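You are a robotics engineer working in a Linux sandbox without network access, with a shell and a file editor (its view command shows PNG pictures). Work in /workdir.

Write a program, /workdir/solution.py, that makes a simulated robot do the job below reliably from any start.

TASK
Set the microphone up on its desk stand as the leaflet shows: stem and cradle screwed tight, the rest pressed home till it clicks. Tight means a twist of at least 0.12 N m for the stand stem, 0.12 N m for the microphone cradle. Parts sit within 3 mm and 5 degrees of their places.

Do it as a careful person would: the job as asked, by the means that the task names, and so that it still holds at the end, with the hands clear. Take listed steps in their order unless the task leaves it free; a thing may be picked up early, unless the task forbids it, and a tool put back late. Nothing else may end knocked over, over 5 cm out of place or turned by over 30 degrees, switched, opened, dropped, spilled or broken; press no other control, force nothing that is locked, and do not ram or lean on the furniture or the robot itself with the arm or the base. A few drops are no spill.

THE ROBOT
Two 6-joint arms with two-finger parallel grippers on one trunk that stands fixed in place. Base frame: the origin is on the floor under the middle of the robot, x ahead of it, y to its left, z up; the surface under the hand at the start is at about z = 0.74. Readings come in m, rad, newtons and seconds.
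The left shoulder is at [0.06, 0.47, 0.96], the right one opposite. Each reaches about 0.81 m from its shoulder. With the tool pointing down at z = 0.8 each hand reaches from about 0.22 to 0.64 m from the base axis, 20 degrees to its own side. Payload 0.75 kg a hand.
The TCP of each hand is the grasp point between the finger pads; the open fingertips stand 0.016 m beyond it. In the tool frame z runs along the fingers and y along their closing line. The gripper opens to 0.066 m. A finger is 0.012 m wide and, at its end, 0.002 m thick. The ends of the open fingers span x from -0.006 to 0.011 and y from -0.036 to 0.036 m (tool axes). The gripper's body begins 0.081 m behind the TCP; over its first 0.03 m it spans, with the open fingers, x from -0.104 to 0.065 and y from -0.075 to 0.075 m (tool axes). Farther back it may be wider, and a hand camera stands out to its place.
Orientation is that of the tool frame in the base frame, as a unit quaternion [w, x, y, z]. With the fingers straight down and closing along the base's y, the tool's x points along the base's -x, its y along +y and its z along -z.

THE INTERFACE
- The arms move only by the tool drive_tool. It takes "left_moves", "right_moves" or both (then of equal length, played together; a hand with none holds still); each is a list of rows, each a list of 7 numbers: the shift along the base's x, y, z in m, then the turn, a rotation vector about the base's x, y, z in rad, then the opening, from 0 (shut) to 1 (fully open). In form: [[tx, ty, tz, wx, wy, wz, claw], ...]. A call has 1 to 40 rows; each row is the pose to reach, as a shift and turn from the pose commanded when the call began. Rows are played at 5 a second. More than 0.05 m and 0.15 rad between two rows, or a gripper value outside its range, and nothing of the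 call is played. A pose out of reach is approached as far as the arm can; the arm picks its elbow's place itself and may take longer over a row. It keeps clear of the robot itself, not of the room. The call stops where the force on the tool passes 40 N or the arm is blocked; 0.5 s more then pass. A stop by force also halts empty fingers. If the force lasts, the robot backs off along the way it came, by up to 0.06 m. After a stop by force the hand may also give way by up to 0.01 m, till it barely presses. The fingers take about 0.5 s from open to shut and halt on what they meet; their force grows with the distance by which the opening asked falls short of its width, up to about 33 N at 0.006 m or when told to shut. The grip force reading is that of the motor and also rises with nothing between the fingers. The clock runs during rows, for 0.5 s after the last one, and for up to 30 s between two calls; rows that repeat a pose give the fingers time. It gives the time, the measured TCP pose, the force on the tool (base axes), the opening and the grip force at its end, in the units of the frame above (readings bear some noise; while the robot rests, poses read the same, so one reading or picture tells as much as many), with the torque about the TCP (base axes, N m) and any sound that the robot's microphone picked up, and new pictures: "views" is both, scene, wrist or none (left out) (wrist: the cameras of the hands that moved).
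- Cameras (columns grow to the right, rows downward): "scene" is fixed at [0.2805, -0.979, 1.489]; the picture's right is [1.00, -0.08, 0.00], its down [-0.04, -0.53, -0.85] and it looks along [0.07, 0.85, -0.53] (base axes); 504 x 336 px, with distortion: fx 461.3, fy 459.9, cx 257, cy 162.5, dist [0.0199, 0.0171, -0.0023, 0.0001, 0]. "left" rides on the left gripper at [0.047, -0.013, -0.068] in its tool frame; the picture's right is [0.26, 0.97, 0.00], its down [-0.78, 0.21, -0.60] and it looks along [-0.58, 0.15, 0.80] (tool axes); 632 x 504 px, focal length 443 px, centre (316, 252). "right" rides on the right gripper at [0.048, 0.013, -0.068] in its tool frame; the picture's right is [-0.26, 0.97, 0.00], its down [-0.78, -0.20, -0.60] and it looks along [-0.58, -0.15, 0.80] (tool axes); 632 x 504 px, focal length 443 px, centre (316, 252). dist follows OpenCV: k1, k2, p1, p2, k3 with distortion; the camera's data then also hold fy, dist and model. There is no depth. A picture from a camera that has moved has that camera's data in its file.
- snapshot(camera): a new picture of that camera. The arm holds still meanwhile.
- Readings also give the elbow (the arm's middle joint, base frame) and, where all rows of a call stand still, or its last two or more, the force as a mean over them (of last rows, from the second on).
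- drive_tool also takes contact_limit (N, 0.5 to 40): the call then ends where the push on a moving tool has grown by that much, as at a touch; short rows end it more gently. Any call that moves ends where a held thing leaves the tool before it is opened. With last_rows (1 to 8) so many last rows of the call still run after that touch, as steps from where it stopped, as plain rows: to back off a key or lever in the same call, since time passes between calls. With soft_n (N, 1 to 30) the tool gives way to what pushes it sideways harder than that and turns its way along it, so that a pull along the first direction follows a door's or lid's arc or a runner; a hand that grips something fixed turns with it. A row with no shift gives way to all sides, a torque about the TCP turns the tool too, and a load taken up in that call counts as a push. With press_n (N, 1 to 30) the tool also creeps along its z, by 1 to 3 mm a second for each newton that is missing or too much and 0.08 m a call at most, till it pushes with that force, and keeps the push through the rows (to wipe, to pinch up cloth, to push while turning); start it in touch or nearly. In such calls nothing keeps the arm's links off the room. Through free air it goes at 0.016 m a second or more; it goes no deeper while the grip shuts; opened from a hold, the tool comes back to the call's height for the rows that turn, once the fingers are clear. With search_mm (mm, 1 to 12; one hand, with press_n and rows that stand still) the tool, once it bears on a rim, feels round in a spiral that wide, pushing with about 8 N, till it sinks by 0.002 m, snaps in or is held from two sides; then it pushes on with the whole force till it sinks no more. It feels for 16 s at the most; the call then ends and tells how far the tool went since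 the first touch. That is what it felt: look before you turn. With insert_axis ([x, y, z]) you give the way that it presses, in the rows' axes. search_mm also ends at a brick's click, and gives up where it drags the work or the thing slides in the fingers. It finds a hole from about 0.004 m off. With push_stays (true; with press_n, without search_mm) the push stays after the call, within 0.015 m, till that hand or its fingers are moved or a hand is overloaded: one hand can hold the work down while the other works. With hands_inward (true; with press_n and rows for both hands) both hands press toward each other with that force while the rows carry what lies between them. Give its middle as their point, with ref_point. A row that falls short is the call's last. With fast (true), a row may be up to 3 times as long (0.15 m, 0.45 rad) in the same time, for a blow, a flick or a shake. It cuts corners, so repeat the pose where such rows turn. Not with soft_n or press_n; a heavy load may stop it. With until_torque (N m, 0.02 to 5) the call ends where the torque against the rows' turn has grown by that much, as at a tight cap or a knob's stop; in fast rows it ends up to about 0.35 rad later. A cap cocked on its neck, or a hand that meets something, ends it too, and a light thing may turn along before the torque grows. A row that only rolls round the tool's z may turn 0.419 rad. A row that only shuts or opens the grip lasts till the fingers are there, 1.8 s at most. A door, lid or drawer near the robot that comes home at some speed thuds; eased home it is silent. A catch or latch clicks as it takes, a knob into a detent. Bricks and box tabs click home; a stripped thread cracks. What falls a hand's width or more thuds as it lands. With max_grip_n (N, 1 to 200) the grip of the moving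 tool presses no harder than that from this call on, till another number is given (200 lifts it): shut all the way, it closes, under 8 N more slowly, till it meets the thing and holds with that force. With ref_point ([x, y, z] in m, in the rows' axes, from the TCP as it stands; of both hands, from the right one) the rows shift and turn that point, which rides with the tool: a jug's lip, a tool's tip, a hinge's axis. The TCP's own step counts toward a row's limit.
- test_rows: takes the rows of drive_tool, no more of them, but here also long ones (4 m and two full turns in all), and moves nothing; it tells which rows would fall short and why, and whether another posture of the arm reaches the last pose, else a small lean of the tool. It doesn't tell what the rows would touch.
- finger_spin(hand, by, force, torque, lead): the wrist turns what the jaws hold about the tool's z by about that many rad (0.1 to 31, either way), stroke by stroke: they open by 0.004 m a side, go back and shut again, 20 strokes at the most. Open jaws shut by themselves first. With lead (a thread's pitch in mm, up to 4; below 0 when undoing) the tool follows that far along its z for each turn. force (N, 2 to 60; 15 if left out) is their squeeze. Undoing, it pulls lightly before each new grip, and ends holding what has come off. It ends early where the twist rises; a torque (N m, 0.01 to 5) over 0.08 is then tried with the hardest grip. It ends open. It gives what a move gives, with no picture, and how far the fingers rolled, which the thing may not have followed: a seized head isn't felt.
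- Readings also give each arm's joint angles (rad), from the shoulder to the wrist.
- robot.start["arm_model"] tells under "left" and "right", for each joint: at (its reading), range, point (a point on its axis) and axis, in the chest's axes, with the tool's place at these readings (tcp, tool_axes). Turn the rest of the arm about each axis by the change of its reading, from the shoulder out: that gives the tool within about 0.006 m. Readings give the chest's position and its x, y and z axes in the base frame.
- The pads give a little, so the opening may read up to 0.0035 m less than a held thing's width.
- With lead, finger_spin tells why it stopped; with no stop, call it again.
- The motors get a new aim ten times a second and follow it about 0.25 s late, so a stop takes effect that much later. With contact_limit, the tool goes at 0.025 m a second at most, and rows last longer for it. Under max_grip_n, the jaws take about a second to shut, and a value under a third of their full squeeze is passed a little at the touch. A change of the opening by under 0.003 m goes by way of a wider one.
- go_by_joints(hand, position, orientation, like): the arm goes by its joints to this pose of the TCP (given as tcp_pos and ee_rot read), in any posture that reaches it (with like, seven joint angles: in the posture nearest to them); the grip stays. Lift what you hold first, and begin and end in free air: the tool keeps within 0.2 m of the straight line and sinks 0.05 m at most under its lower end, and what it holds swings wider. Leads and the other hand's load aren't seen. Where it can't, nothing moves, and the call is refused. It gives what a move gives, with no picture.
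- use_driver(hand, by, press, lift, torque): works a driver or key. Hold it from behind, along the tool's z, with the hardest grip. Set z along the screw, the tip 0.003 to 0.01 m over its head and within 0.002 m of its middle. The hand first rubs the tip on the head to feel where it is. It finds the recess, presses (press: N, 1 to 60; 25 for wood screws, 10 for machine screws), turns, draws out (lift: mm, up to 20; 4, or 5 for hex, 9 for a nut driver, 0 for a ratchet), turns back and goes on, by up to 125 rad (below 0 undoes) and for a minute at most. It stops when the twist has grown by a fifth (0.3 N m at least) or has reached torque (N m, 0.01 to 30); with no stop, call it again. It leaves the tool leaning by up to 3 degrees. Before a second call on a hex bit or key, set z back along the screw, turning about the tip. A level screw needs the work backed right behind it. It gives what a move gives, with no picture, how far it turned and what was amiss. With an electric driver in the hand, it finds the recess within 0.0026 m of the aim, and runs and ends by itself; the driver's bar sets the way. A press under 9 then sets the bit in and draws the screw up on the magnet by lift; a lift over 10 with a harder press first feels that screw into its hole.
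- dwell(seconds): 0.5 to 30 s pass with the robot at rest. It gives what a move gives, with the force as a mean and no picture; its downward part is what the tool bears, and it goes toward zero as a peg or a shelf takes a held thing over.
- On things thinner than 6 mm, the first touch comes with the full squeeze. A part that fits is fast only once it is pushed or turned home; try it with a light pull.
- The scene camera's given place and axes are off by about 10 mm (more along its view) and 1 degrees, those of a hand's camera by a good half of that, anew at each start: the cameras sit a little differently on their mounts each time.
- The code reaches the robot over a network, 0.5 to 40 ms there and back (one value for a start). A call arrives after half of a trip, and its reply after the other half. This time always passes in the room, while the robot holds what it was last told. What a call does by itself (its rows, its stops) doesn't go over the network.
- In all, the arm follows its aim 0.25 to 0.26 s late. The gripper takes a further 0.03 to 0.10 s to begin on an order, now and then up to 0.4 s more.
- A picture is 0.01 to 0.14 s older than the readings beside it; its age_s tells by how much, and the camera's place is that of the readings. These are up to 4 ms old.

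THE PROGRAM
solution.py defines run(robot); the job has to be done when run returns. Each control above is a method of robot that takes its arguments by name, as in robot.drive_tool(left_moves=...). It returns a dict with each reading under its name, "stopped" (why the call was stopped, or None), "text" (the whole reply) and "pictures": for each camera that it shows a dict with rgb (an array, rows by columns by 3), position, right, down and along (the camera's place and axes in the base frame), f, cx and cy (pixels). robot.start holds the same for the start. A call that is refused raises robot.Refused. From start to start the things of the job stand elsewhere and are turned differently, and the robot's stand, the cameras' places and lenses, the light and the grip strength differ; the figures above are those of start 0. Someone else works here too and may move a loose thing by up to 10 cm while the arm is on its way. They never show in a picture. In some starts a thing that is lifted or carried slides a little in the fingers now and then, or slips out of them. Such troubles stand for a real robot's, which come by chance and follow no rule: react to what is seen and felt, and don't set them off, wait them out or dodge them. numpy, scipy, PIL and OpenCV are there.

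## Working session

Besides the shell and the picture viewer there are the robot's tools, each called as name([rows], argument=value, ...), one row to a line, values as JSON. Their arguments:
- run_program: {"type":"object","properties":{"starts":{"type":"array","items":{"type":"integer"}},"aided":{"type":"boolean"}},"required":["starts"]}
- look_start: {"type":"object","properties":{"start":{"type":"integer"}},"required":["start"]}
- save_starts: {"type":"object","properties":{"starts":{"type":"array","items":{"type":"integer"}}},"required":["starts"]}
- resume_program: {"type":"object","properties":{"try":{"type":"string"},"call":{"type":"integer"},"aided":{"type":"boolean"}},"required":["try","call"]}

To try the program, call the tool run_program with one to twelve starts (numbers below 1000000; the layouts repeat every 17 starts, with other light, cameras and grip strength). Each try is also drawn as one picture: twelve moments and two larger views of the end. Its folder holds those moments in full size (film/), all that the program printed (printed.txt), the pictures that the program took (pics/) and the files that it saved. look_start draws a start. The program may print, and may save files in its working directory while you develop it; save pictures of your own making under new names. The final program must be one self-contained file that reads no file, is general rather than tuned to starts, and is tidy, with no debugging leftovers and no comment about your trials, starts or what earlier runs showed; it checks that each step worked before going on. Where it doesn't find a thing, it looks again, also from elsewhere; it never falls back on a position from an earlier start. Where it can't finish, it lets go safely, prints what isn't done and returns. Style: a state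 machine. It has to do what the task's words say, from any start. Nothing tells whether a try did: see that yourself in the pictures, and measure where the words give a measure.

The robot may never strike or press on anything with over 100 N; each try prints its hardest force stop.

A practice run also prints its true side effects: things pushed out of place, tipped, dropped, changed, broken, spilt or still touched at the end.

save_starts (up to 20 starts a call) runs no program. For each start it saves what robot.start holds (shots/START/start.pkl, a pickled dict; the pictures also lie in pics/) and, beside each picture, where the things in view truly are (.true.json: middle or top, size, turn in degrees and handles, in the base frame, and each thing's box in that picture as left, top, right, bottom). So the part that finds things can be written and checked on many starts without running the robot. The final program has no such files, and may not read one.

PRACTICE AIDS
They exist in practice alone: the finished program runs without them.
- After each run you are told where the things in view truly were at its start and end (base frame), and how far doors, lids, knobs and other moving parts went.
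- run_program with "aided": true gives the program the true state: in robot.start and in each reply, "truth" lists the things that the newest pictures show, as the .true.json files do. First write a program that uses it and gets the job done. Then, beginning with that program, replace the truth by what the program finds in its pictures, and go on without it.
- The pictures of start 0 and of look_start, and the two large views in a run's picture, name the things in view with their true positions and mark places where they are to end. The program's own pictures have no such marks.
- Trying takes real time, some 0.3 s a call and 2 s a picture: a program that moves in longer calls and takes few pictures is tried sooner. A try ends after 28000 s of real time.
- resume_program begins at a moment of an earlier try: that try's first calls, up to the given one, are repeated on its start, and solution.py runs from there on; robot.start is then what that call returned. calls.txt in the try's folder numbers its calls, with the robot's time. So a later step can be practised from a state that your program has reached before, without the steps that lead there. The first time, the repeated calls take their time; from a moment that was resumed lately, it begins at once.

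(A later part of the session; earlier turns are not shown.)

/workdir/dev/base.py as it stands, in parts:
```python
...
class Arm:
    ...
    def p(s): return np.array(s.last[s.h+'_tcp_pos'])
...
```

View /workdir/m1.png

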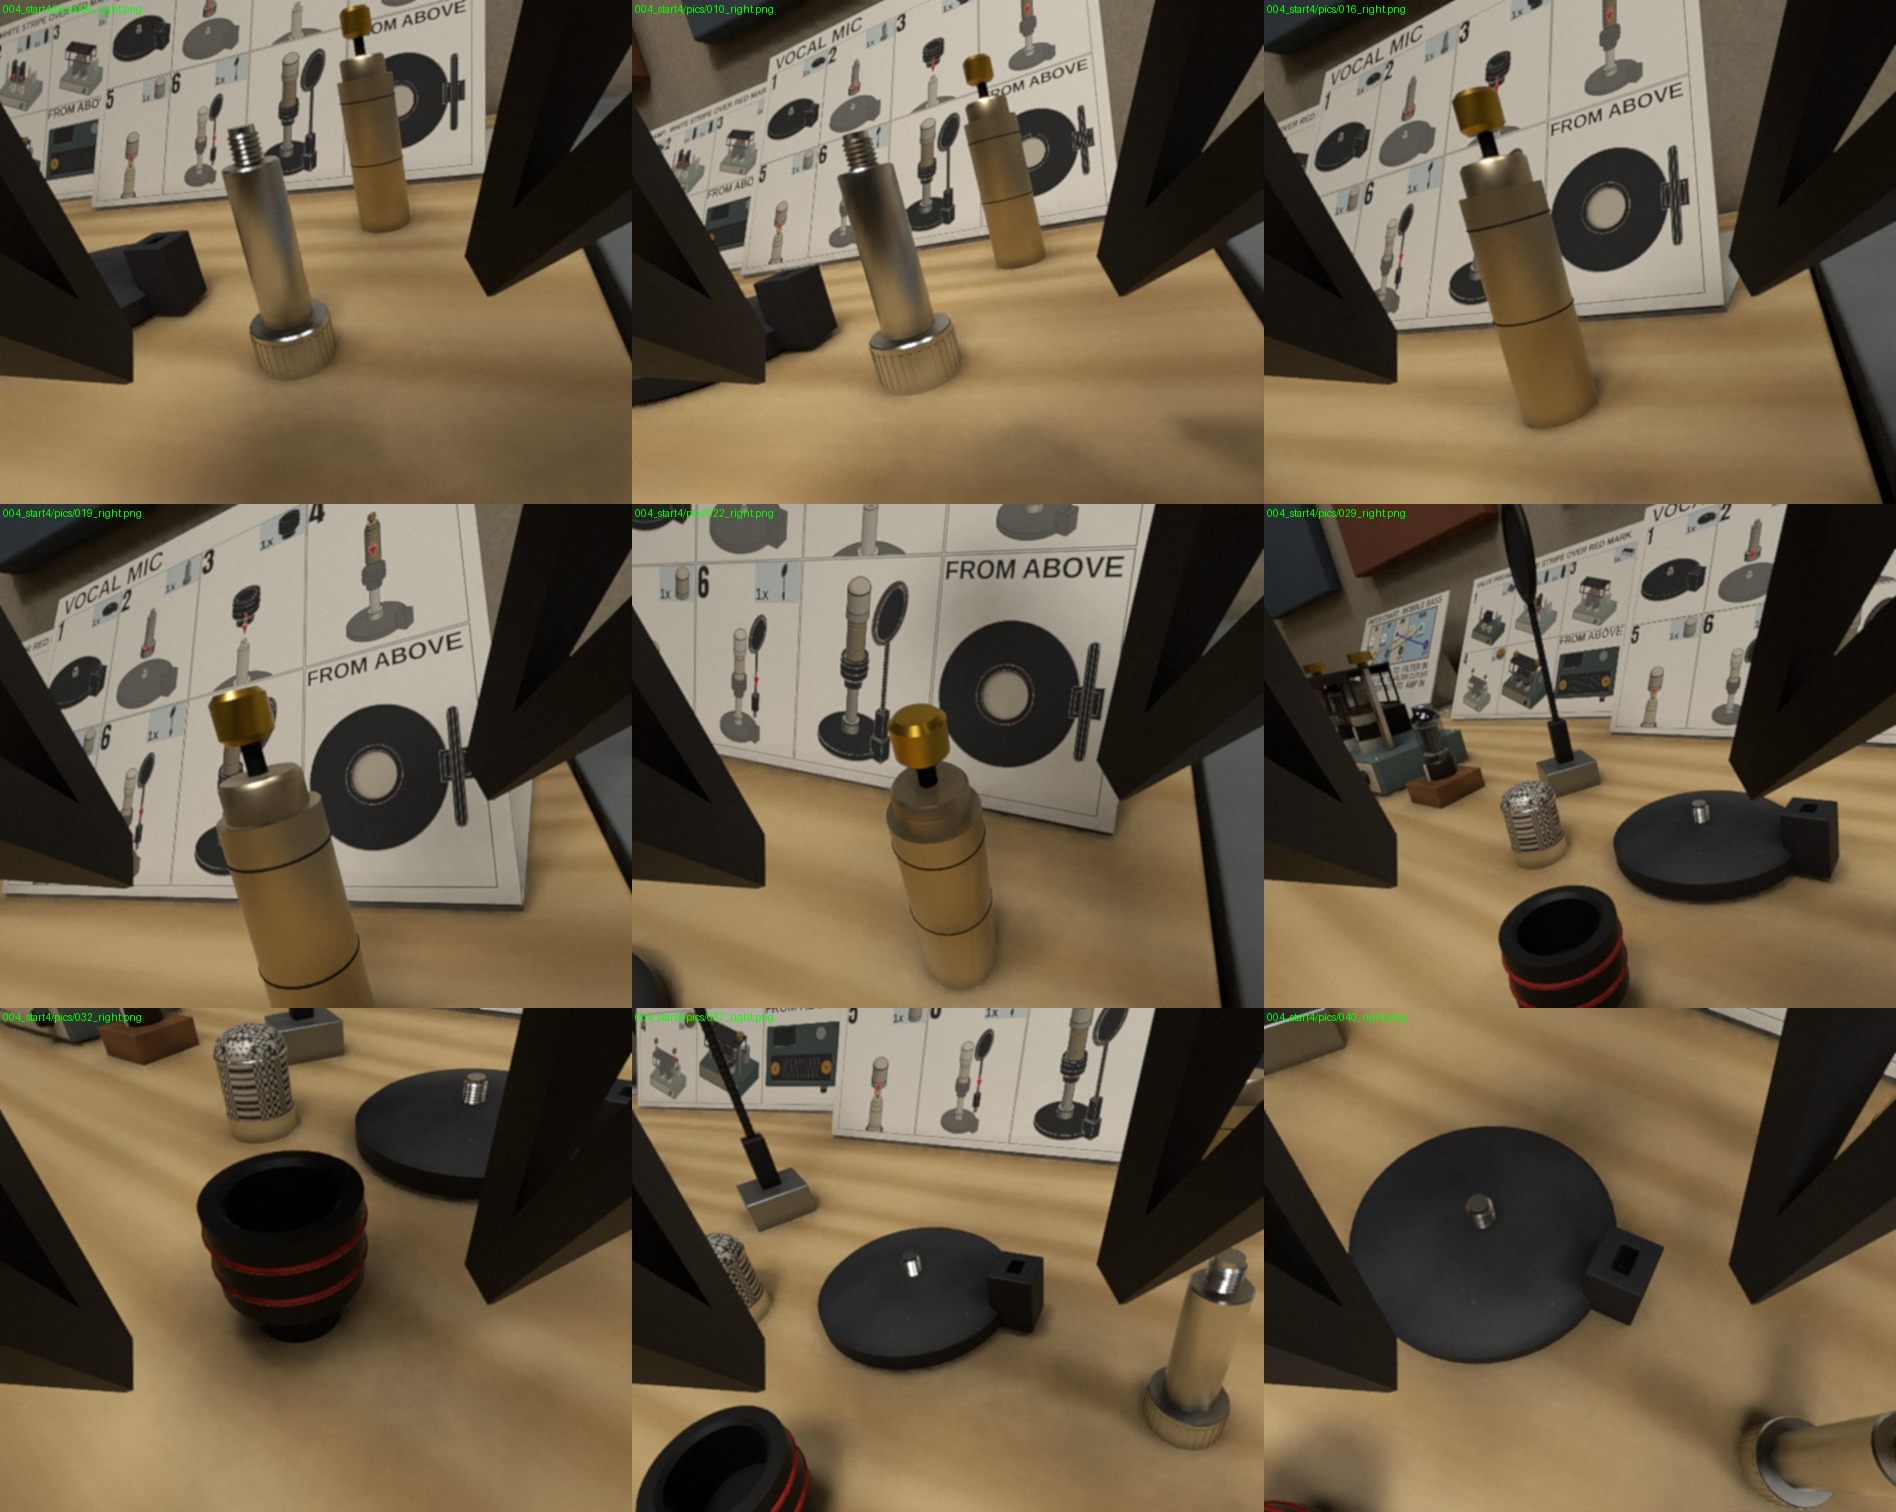

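View /workdir/m2.png

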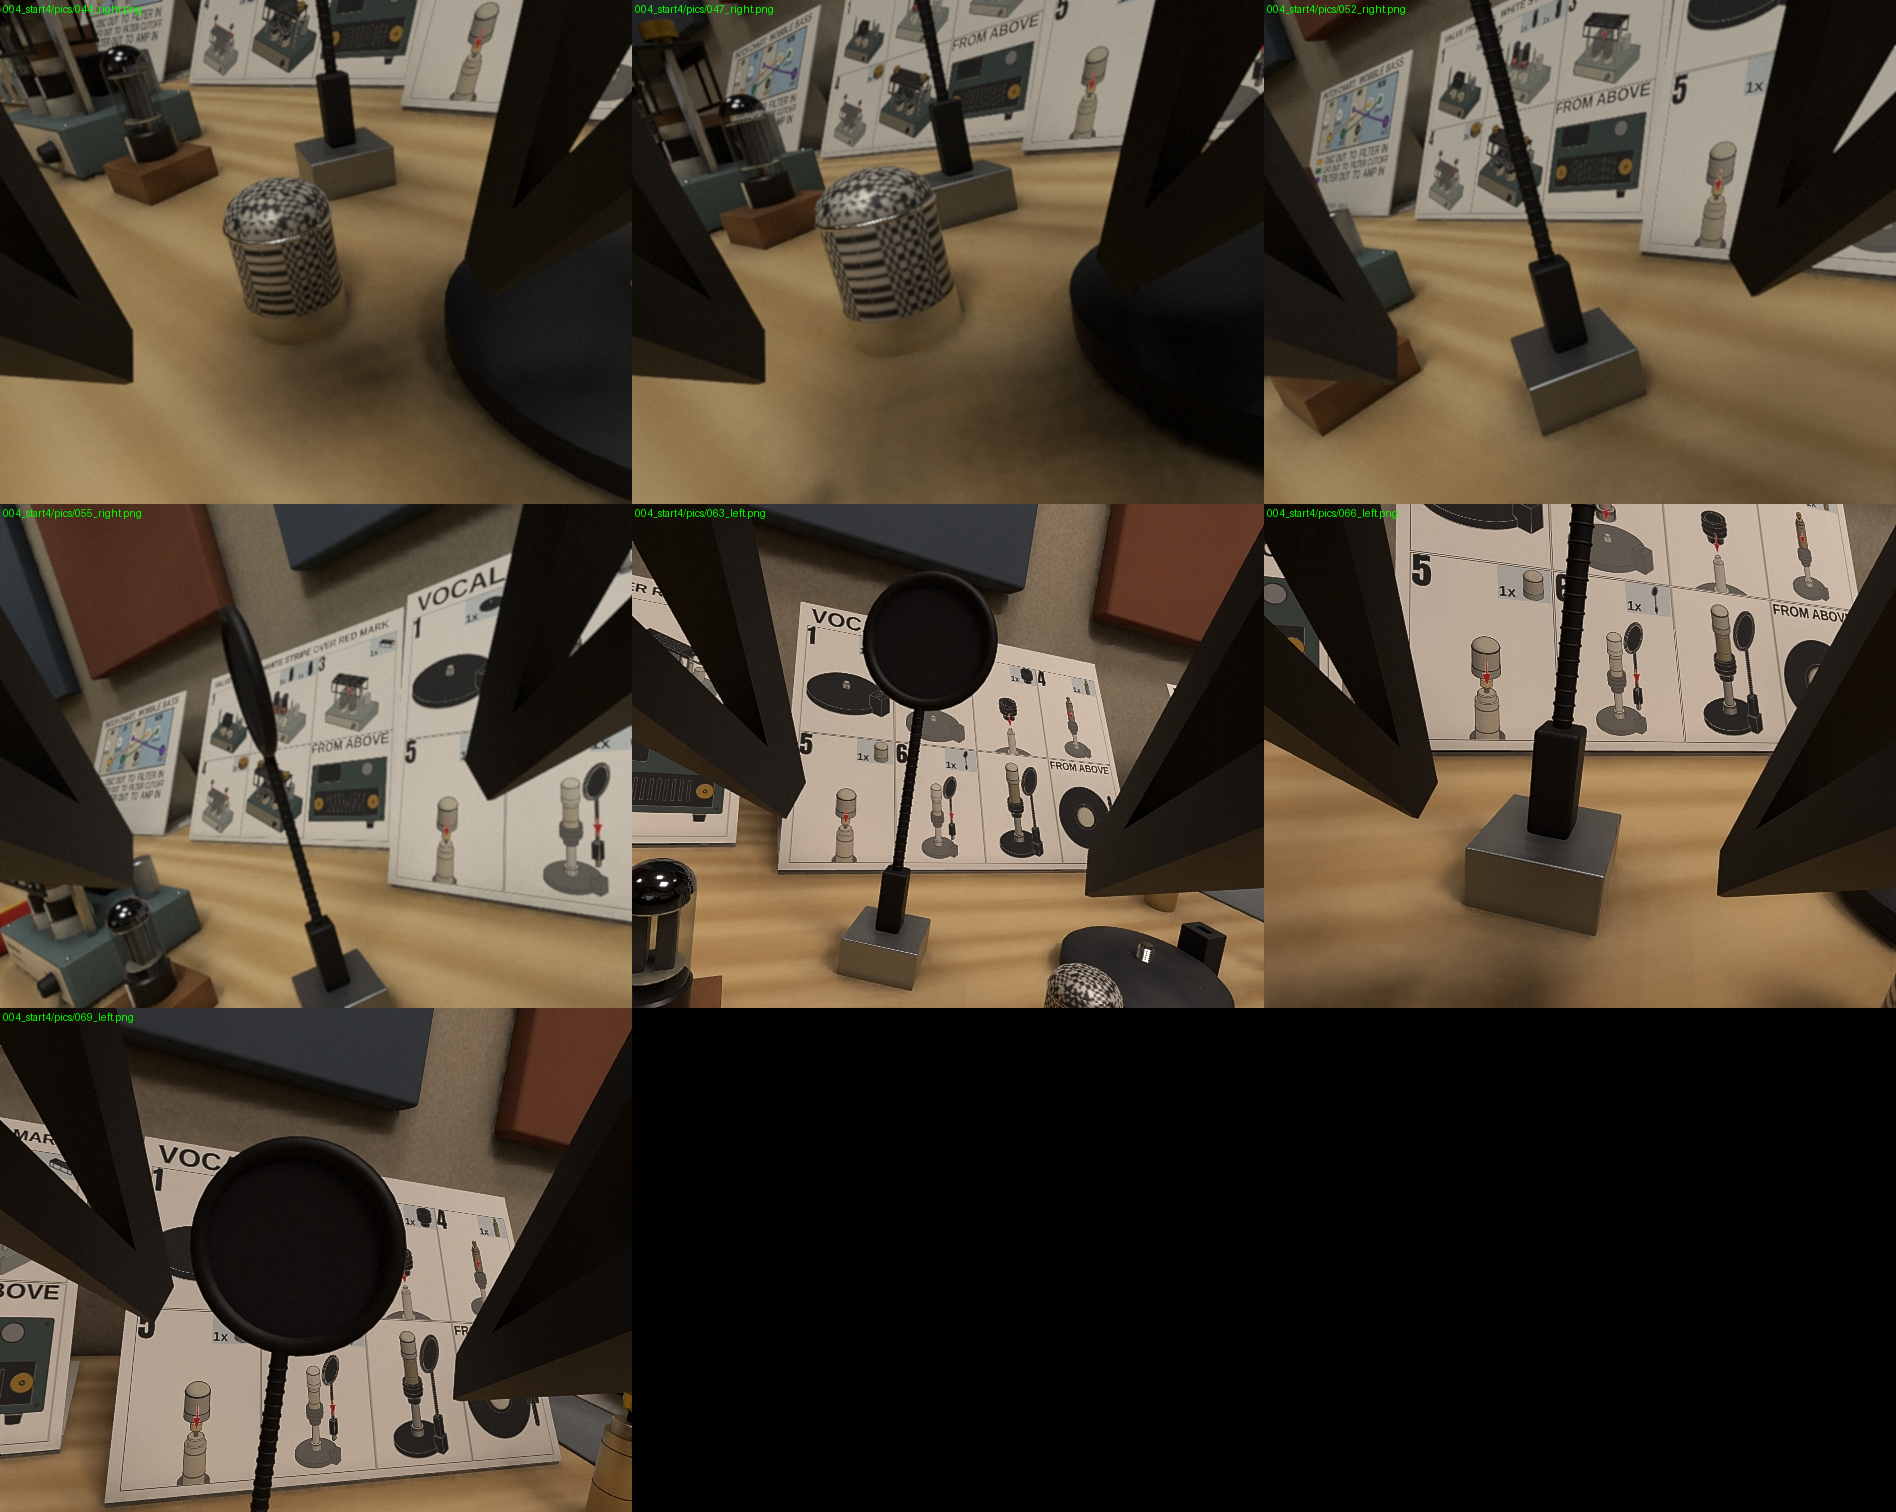

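```bash
cd /workdir; cat > dev/look_log.py <<'E'
import pickle,sys,numpy as np
L=pickle.load(open(sys.argv[1]+'/log.pkl','rb'))
n=0
for r in L:
    if r.get('pictures'):
        print({c:{k:v for k,v in p.items() if k!='rgb'} for c,p in r['pictures'].items()})
        for t in r.get('truth',[]): print('   ',t)
        n+=1
        if n>=3: break
print(L[0].keys()); print(L[0].get('truth'))
E
python3 dev/look_log.py runs/004_start4; ls runs/004_start4/pics | head -20; cat runs/004_start4/pics/006_right.json
```

```text
{'right': {'position': array([ 0.2851, -0.3279,  0.8353]), 'right': array([-0.4594,  0.8753,  0.1511]), 'down': array([0.3613, 0.0288, 0.932 ]), 'along': array([ 0.8114,  0.4828, -0.3295]), 'f': 443.3, 'cx': 316.0, 'cy': 252.0, 'age_s': 0.051}}
    {'name': 'stand stem', 'centre': [0.406, -0.258, 0.78], 'size': [0.028, 0.028, 0.081], 'yaw': -138.0, 'tilt': 0, 'foot_top_z': [0.74, 0.821]}
    {'name': 'microphone cradle', 'centre': [0.308, -0.127, 0.763], 'size': [0.044, 0.043, 0.046], 'yaw': 148.0, 'tilt': 0, 'foot_top_z': [0.74, 0.786]}
    {'name': 'microphone body', 'centre': [0.538, -0.263, 0.799], 'size': [0.03, 0.029, 0.119], 'yaw': -134.0, 'tilt': 0, 'foot_top_z': [0.74, 0.859]}
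    {'name': 'mesh grille', 'centre': [0.396, -0.02, 0.766], 'size': [0.036, 0.036, 0.052], 'yaw': 164.0, 'tilt': 0, 'foot_top_z': [0.74, 0.792]}
    {'name': 'pop shield', 'centre': [0.504, 0.045, 0.869], 'size': [0.016, 0.084, 0.243], 'yaw': -33.0, 'tilt': 0, 'foot_top_z': [0.748, 0.991]}
    {'name': 'stand base', 'centre': [0.44, -0.128, 0.758], 'size': [0.126, 0.11, 0.036], 'yaw': -90.0, 'tilt': 0, 'foot_top_z': [0.74, 0.776]}
    {'name': 'thumb nut', 'centre': [0.456, 0.413, 0.892], 'size': [0.025, 0.024, 0.016], 'yaw': -90.0, 'tilt': 0, 'foot_top_z': [0.884, 0.9]}
    {'name': 'valve guard', 'centre': [0.456, 0.345, 0.859], 'size': [0.16, 0.052, 0.049], 'yaw': -90.0, 'tilt': 0, 'foot_top_z': [0.835, 0.884]}
    {'name': 'thumb nut', 'centre': [0.456, 0.277, 0.892], 'size': [0.025, 0.024, 0.016], 'yaw': -90.0, 'tilt': 0, 'foot_top_z': [0.884, 0.9]}
    {'name': 'shield holder', 'centre': [0.504, 0.045, 0.752], 'size': [0.048, 0.048, 0.024], 'yaw': -33.0, 'tilt': 0, 'foot_top_z': [0.74, 0.764]}
    {'name': 'milky valve', 'centre': [0.456, 0.319, 0.828], 'size': [0.032, 0.031, 0.085], 'yaw': -90.0, 'tilt': 0, 'foot_top_z': [0.786, 0.871]}
    {'name': 'leaflet', 'centre': [0.73, -0.116, 0.873], 'size': [0.42, 0.193, 0.265], 'yaw': -94.0, 'tilt': 0, 'foot_top_z': [0.74, 1.005]}
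    {'name': 'preamp gain knob', 'centre': [0.413, 0.281, 0.764], 'handles': [[0.412, 0.281, 0.764]], 'moves': 'turns', 'axis': [1.0, 0.0, 0.0], 'pivot': [0.42, 0.281, 0.764], 'now': -140.0, 'shut_open': [-140.0, 140.0]}
    {'name': 'valve preamp', 'centre': [0.48, 0.345, 0.817], 'size': [0.19, 0.12, 0.154], 'yaw': -90.0, 'tilt': 0, 'foot_top_z': [0.74, 0.894]}
    {'name': 'scrap tray', 'centre': [0.47, 0.525, 0.754], 'size': [0.085, 0.125, 0.028], 'yaw': -88.0, 'tilt': 0, 'foot_top_z': [0.74, 0.768]}
{'right': {'position': array([ 0.282 , -0.3345,  0.8078]), 'right': array([-0.484 ,  0.8541,  0.1902]), 'down': array([ 0.2198, -0.0916,  0.9712]), 'along': array([ 0.847 ,  0.5119, -0.1435]), 'f': 443.3, 'cx': 316.0, 'cy': 252.0, 'age_s': 0.03}}
    {'name': 'stand stem', 'centre': [0.406, -0.258, 0.78], 'size': [0.028, 0.028, 0.081], 'yaw': -138.0, 'tilt': 0, 'foot_top_z': [0.74, 0.821]}
    {'name': 'microphone cradle', 'centre': [0.308, -0.127, 0.763], 'size': [0.044, 0.043, 0.046], 'yaw': 148.0, 'tilt': 0, 'foot_top_z': [0.74, 0.786]}
    {'name': 'microphone body', 'centre': [0.538, -0.263, 0.799], 'size': [0.03, 0.029, 0.119], 'yaw': -134.0, 'tilt': 0, 'foot_top_z': [0.74, 0.859]}
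    {'name': 'mesh grille', 'centre': [0.396, -0.02, 0.766], 'size': [0.036, 0.036, 0.052], 'yaw': 164.0, 'tilt': 0, 'foot_top_z': [0.74, 0.792]}
    {'name': 'pop shield', 'centre': [0.504, 0.045, 0.869], 'size': [0.016, 0.084, 0.243], 'yaw': -33.0, 'tilt': 0, 'foot_top_z': [0.748, 0.991]}
    {'name': 'stand base', 'centre': [0.44, -0.128, 0.758], 'size': [0.126, 0.11, 0.036], 'yaw': -90.0, 'tilt': 0, 'foot_top_z': [0.74, 0.776]}
    {'name': 'thumb nut', 'centre': [0.456, 0.413, 0.892], 'size': [0.025, 0.024, 0.016], 'yaw': -90.0, 'tilt': 0, 'foot_top_z': [0.884, 0.9]}
    {'name': 'valve guard', 'centre': [0.456, 0.345, 0.859], 'size': [0.16, 0.052, 0.049], 'yaw': -90.0, 'tilt': 0, 'foot_top_z': [0.835, 0.884]}
    {'name': 'thumb nut', 'centre': [0.456, 0.277, 0.892], 'size': [0.025, 0.024, 0.016], 'yaw': -90.0, 'tilt': 0, 'foot_top_z': [0.884, 0.9]}
    {'name': 'shield holder', 'centre': [0.504, 0.045, 0.752], 'size': [0.048, 0.048, 0.024], 'yaw': -33.0, 'tilt': 0, 'foot_top_z': [0.74, 0.764]}
    {'name': 'milky valve', 'centre': [0.456, 0.319, 0.828], 'size': [0.032, 0.031, 0.085], 'yaw': -90.0, 'tilt': 0, 'foot_top_z': [0.786, 0.871]}
    {'name': 'leaflet', 'centre': [0.73, -0.116, 0.873], 'size': [0.42, 0.193, 0.265], 'yaw': -94.0, 'tilt': 0, 'foot_top_z': [0.74, 1.005]}
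    {'name': 'preamp gain knob', 'centre': [0.413, 0.281, 0.764], 'handles': [[0.412, 0.281, 0.764]], 'moves': 'turns', 'axis': [1.0, 0.0, 0.0], 'pivot': [0.42, 0.281, 0.764], 'now': -140.0, 'shut_open': [-140.0, 140.0]}
    {'name': 'valve preamp', 'centre': [0.48, 0.345, 0.817], 'size': [0.19, 0.12, 0.154], 'yaw': -90.0, 'tilt': 0, 'foot_top_z': [0.74, 0.894]}
    {'name': 'scrap tray', 'centre': [0.47, 0.525, 0.754], 'size': [0.085, 0.125, 0.028], 'yaw': -88.0, 'tilt': 0, 'foot_top_z': [0.74, 0.768]}
{'right': {'position': array([ 0.3982, -0.3492,  0.8267]), 'right': array([-0.4859,  0.8553,  0.1799]), 'down': array([ 0.2127, -0.0839,  0.9735]), 'along': array([ 0.8477,  0.5113, -0.1411]), 'f': 443.3, 'cx': 316.0, 'cy': 252.0, 'age_s': 0.039}}
    {'name': 'stand stem', 'centre': [0.406, -0.258, 0.78], 'size': [0.028, 0.028, 0.081], 'yaw': -138.0, 'tilt': 0, 'foot_top_z': [0.74, 0.821]}
    {'name': 'microphone cradle', 'centre': [0.308, -0.127, 0.763], 'size': [0.044, 0.043, 0.046], 'yaw': 148.0, 'tilt': 0, 'foot_top_z': [0.74, 0.786]}
    {'name': 'microphone body', 'centre': [0.538, -0.263, 0.799], 'size': [0.03, 0.029, 0.119], 'yaw': -134.0, 'tilt': 0, 'foot_top_z': [0.74, 0.859]}
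    {'name': 'mesh grille', 'centre': [0.396, -0.02, 0.766], 'size': [0.036, 0.036, 0.052], 'yaw': 164.0, 'tilt': 0, 'foot_top_z': [0.74, 0.792]}
    {'name': 'pop shield', 'centre': [0.504, 0.045, 0.869], 'size': [0.016, 0.084, 0.243], 'yaw': -33.0, 'tilt': 0, 'foot_top_z': [0.748, 0.991]}
    {'name': 'stand base', 'centre': [0.44, -0.128, 0.758], 'size': [0.126, 0.11, 0.036], 'yaw': -90.0, 'tilt': 0, 'foot_top_z': [0.74, 0.776]}
    {'name': 'thumb nut', 'centre': [0.456, 0.413, 0.892], 'size': [0.025, 0.024, 0.016], 'yaw': -90.0, 'tilt': 0, 'foot_top_z': [0.884, 0.9]}
    {'name': 'leaflet', 'centre': [0.73, -0.116, 0.873], 'size': [0.42, 0.193, 0.265], 'yaw': -94.0, 'tilt': 0, 'foot_top_z': [0.74, 1.005]}
    {'name': 'valve guard', 'centre': [0.456, 0.345, 0.859], 'size': [0.16, 0.052, 0.049], 'yaw': -90.0, 'tilt': 0, 'foot_top_z': [0.835, 0.884]}
    {'name': 'thumb nut', 'centre': [0.456, 0.277, 0.892], 'size': [0.025, 0.024, 0.016], 'yaw': -90.0, 'tilt': 0, 'foot_top_z': [0.884, 0.9]}
    {'name': 'shield holder', 'centre': [0.504, 0.045, 0.752], 'size': [0.048, 0.048, 0.024], 'yaw': -33.0, 'tilt': 0, 'foot_top_z': [0.74, 0.764]}
    {'name': 'milky valve', 'centre': [0.456, 0.319, 0.828], 'size': [0.032, 0.031, 0.085], 'yaw': -90.0, 'tilt': 0, 'foot_top_z': [0.786, 0.871]}
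    {'name': 'preamp gain knob', 'centre': [0.413, 0.281, 0.764], 'handles': [[0.412, 0.281, 0.764]], 'moves': 'turns', 'axis': [1.0, 0.0, 0.0], 'pivot': [0.42, 0.281, 0.764], 'now': -140.0, 'shut_open': [-140.0, 140.0]}
    {'name': 'valve preamp', 'centre': [0.48, 0.345, 0.817], 'size': [0.19, 0.12, 0.154], 'yaw': -90.0, 'tilt': 0, 'foot_top_z': [0.74, 0.894]}
    {'name': 'scrap tray', 'centre': [0.47, 0.525, 0.754], 'size': [0.085, 0.125, 0.028], 'yaw': -88.0, 'tilt': 0, 'foot_top_z': [0.74, 0.768]}
dict_keys(['stopped', 'text', 'clock', 'left_tcp_pos', 'left_ee_rot', 'left_wrist_force', 'left_wrist_torque', 'left_gripper_width', 'left_finger_force', 'left_joint angles', 'left_elbow', 'right_tcp_pos', 'right_ee_rot', 'right_wrist_force', 'right_wrist_torque', 'right_gripper_width', 'right_finger_force', 'right_joint angles', 'right_elbow', "left joints allow a turn about the tool's z of", 'chest position', 'chest axes', 'truth', 'pictures'])
[{'name': 'stand stem', 'centre': [0.406, -0.258, 0.78], 'size': [0.028, 0.028, 0.081], 'yaw': -138.0, 'tilt': 0, 'foot_top_z': [0.74, 0.821]}, {'name': 'microphone cradle', 'centre': [0.308, -0.127, 0.763], 'size': [0.044, 0.043, 0.046], 'yaw': 148.0, 'tilt': 0, 'foot_top_z': [0.74, 0.786]}, {'name': 'microphone body', 'centre': [0.538, -0.263, 0.799], 'size': [0.03, 0.029, 0.119], 'yaw': -134.0, 'tilt': 0, 'foot_top_z': [0.74, 0.859]}, {'name': 'mesh grille', 'centre': [0.396, -0.02, 0.766], 'size': [0.036, 0.036, 0.052], 'yaw': 164.0, 'tilt': 0, 'foot_top_z': [0.74, 0.792]}, {'name': 'pop shield', 'centre': [0.504, 0.045, 0.869], 'size': [0.016, 0.084, 0.243], 'yaw': -33.0, 'tilt': 0, 'foot_top_z': [0.748, 0.991]}, {'name': 'thumb nut', 'centre': [0.456, 0.413, 0.892], 'size': [0.025, 0.024, 0.016], 'yaw': -90.0, 'tilt': 0, 'foot_top_z':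 [0.884, 0.9]}, {'name': 'valve guard', 'centre': [0.456, 0.345, 0.859], 'size': [0.16, 0.052, 0.049], 'yaw': -90.0, 'tilt': 0, 'foot_top_z': [0.835, 0.884]}, {'name': 'thumb nut', 'centre': [0.456, 0.277, 0.892], 'size': [0.025, 0.024, 0.016], 'yaw': -90.0, 'tilt': 0, 'foot_top_z': [0.884, 0.9]}, {'name': 'milky valve', 'centre': [0.456, 0.319, 0.828], 'size': [0.032, 0.031, 0.085], 'yaw': -90.0, 'tilt': 0, 'foot_top_z': [0.786, 0.871]}, {'name': 'stand base', 'centre': [0.44, -0.128, 0.758], 'size': [0.126, 0.11, 0.036], 'yaw': -90.0, 'tilt': 0, 'foot_top_z': [0.74, 0.776]}, {'name': 'preamp gain knob', 'centre': [0.413, 0.281, 0.764], 'handles': [[0.412, 0.281, 0.764]], 'moves': 'turns', 'axis': [1.0, 0.0, 0.0], 'pivot': [0.42, 0.281, 0.764], 'now': -140.0, 'shut_open': [-140.0, 140.0]}, {'name': 'valve preamp', 'centre': [0.48, 0.345, 0.817], 'size': [0.19, 0.12, 0.154], 'yaw': -90.0, 'tilt': 0, 'foot_top_z': [0.74, 0.894]}, {'name': 'scrap tray', 'centre': [0.47, 0.525, 0.754], 'size': [0.085, 0.125, 0.028], 'yaw': -88.0, 'tilt': 0, 'foot_top_z': [0.74, 0.768]}]
000_left.json
000_left.png
000_right.json
000_right.png
000_scene.json
000_scene.png
006_right.json
006_right.png
010_right.json
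010_right.png
016_right.json
016_right.png
019_right.json
019_right.png
022_right.json
022_right.png
029_right.json
029_right.png
032_right.json
032_right.png
{"position": [0.2851, -0.3279, 0.8353], "right": [-0.4594, 0.8753, 0.1511], "down": [0.3613, 0.0288, 0.932], "along": [0.8114, 0.4828, -0.3295], "f": 443.3, "cx": 316.0, "cy": 252.0, "age_s": 0.051}
```

```bash
cd /workdir; cat > dev/crop.py <<'E'
import sys,cv2,numpy as np
# crop.py out scale gamma file x0 y0 x1 y1 ... (coords in the 180-rotated picture)
out=sys.argv[1];sc=float(sys.argv[2]);g=float(sys.argv[3]);a=sys.argv[4:]
T=[]
for i in range(0,len(a),5):
    im=cv2.imread(a[i])[::-1,::-1]
    x0,y0,x1,y1=map(int,a[i+1:i+5])
    c=(255*(im[y0:y1,x0:x1]/255.)**g).astype(np.uint8)
    c=cv2.resize(c,None,fx=sc,fy=sc,interpolation=cv2.INTER_CUBIC)
    for x in range((x0//20+1)*20,x1,20):
        X=int((x-x0+.5)*sc);cv2.line(c,(X,0),(X,8),(0,255,0));cv2.putText(c,str(x),(X-10,20),0,.35,(0,255,0))
    for y in range((y0//20+1)*20,y1,20):
        Y=int((y-y0+.5)*sc);cv2.line(c,(0,Y),(8,Y),(0,255,0));cv2.putText(c,str(y),(10,Y+3),0,.35,(0,255,0))
    T.append(c)
H=max(t.shape[0] for t in T)
cv2.imwrite(out,np.hstack([np.pad(t,((0,H-t.shape[0]),(0,4),(0,0))) for t in T]))
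E
P=runs/004_start4/pics; python3 dev/crop.py m1.png 3.2 0.7 $P/010_right.png 190 110 350 410 $P/016_right.png 170 70 350 440 $P/047_right.png 160 150 350 370
python3 dev/crop.py m2.png 3.2 0.45 $P/032_right.png 180 120 390 350 $P/029_right.png 330 270 590 410 runs/003_start13/pics/017_right.png 320 300 420 420
```

```text
(no output)
```

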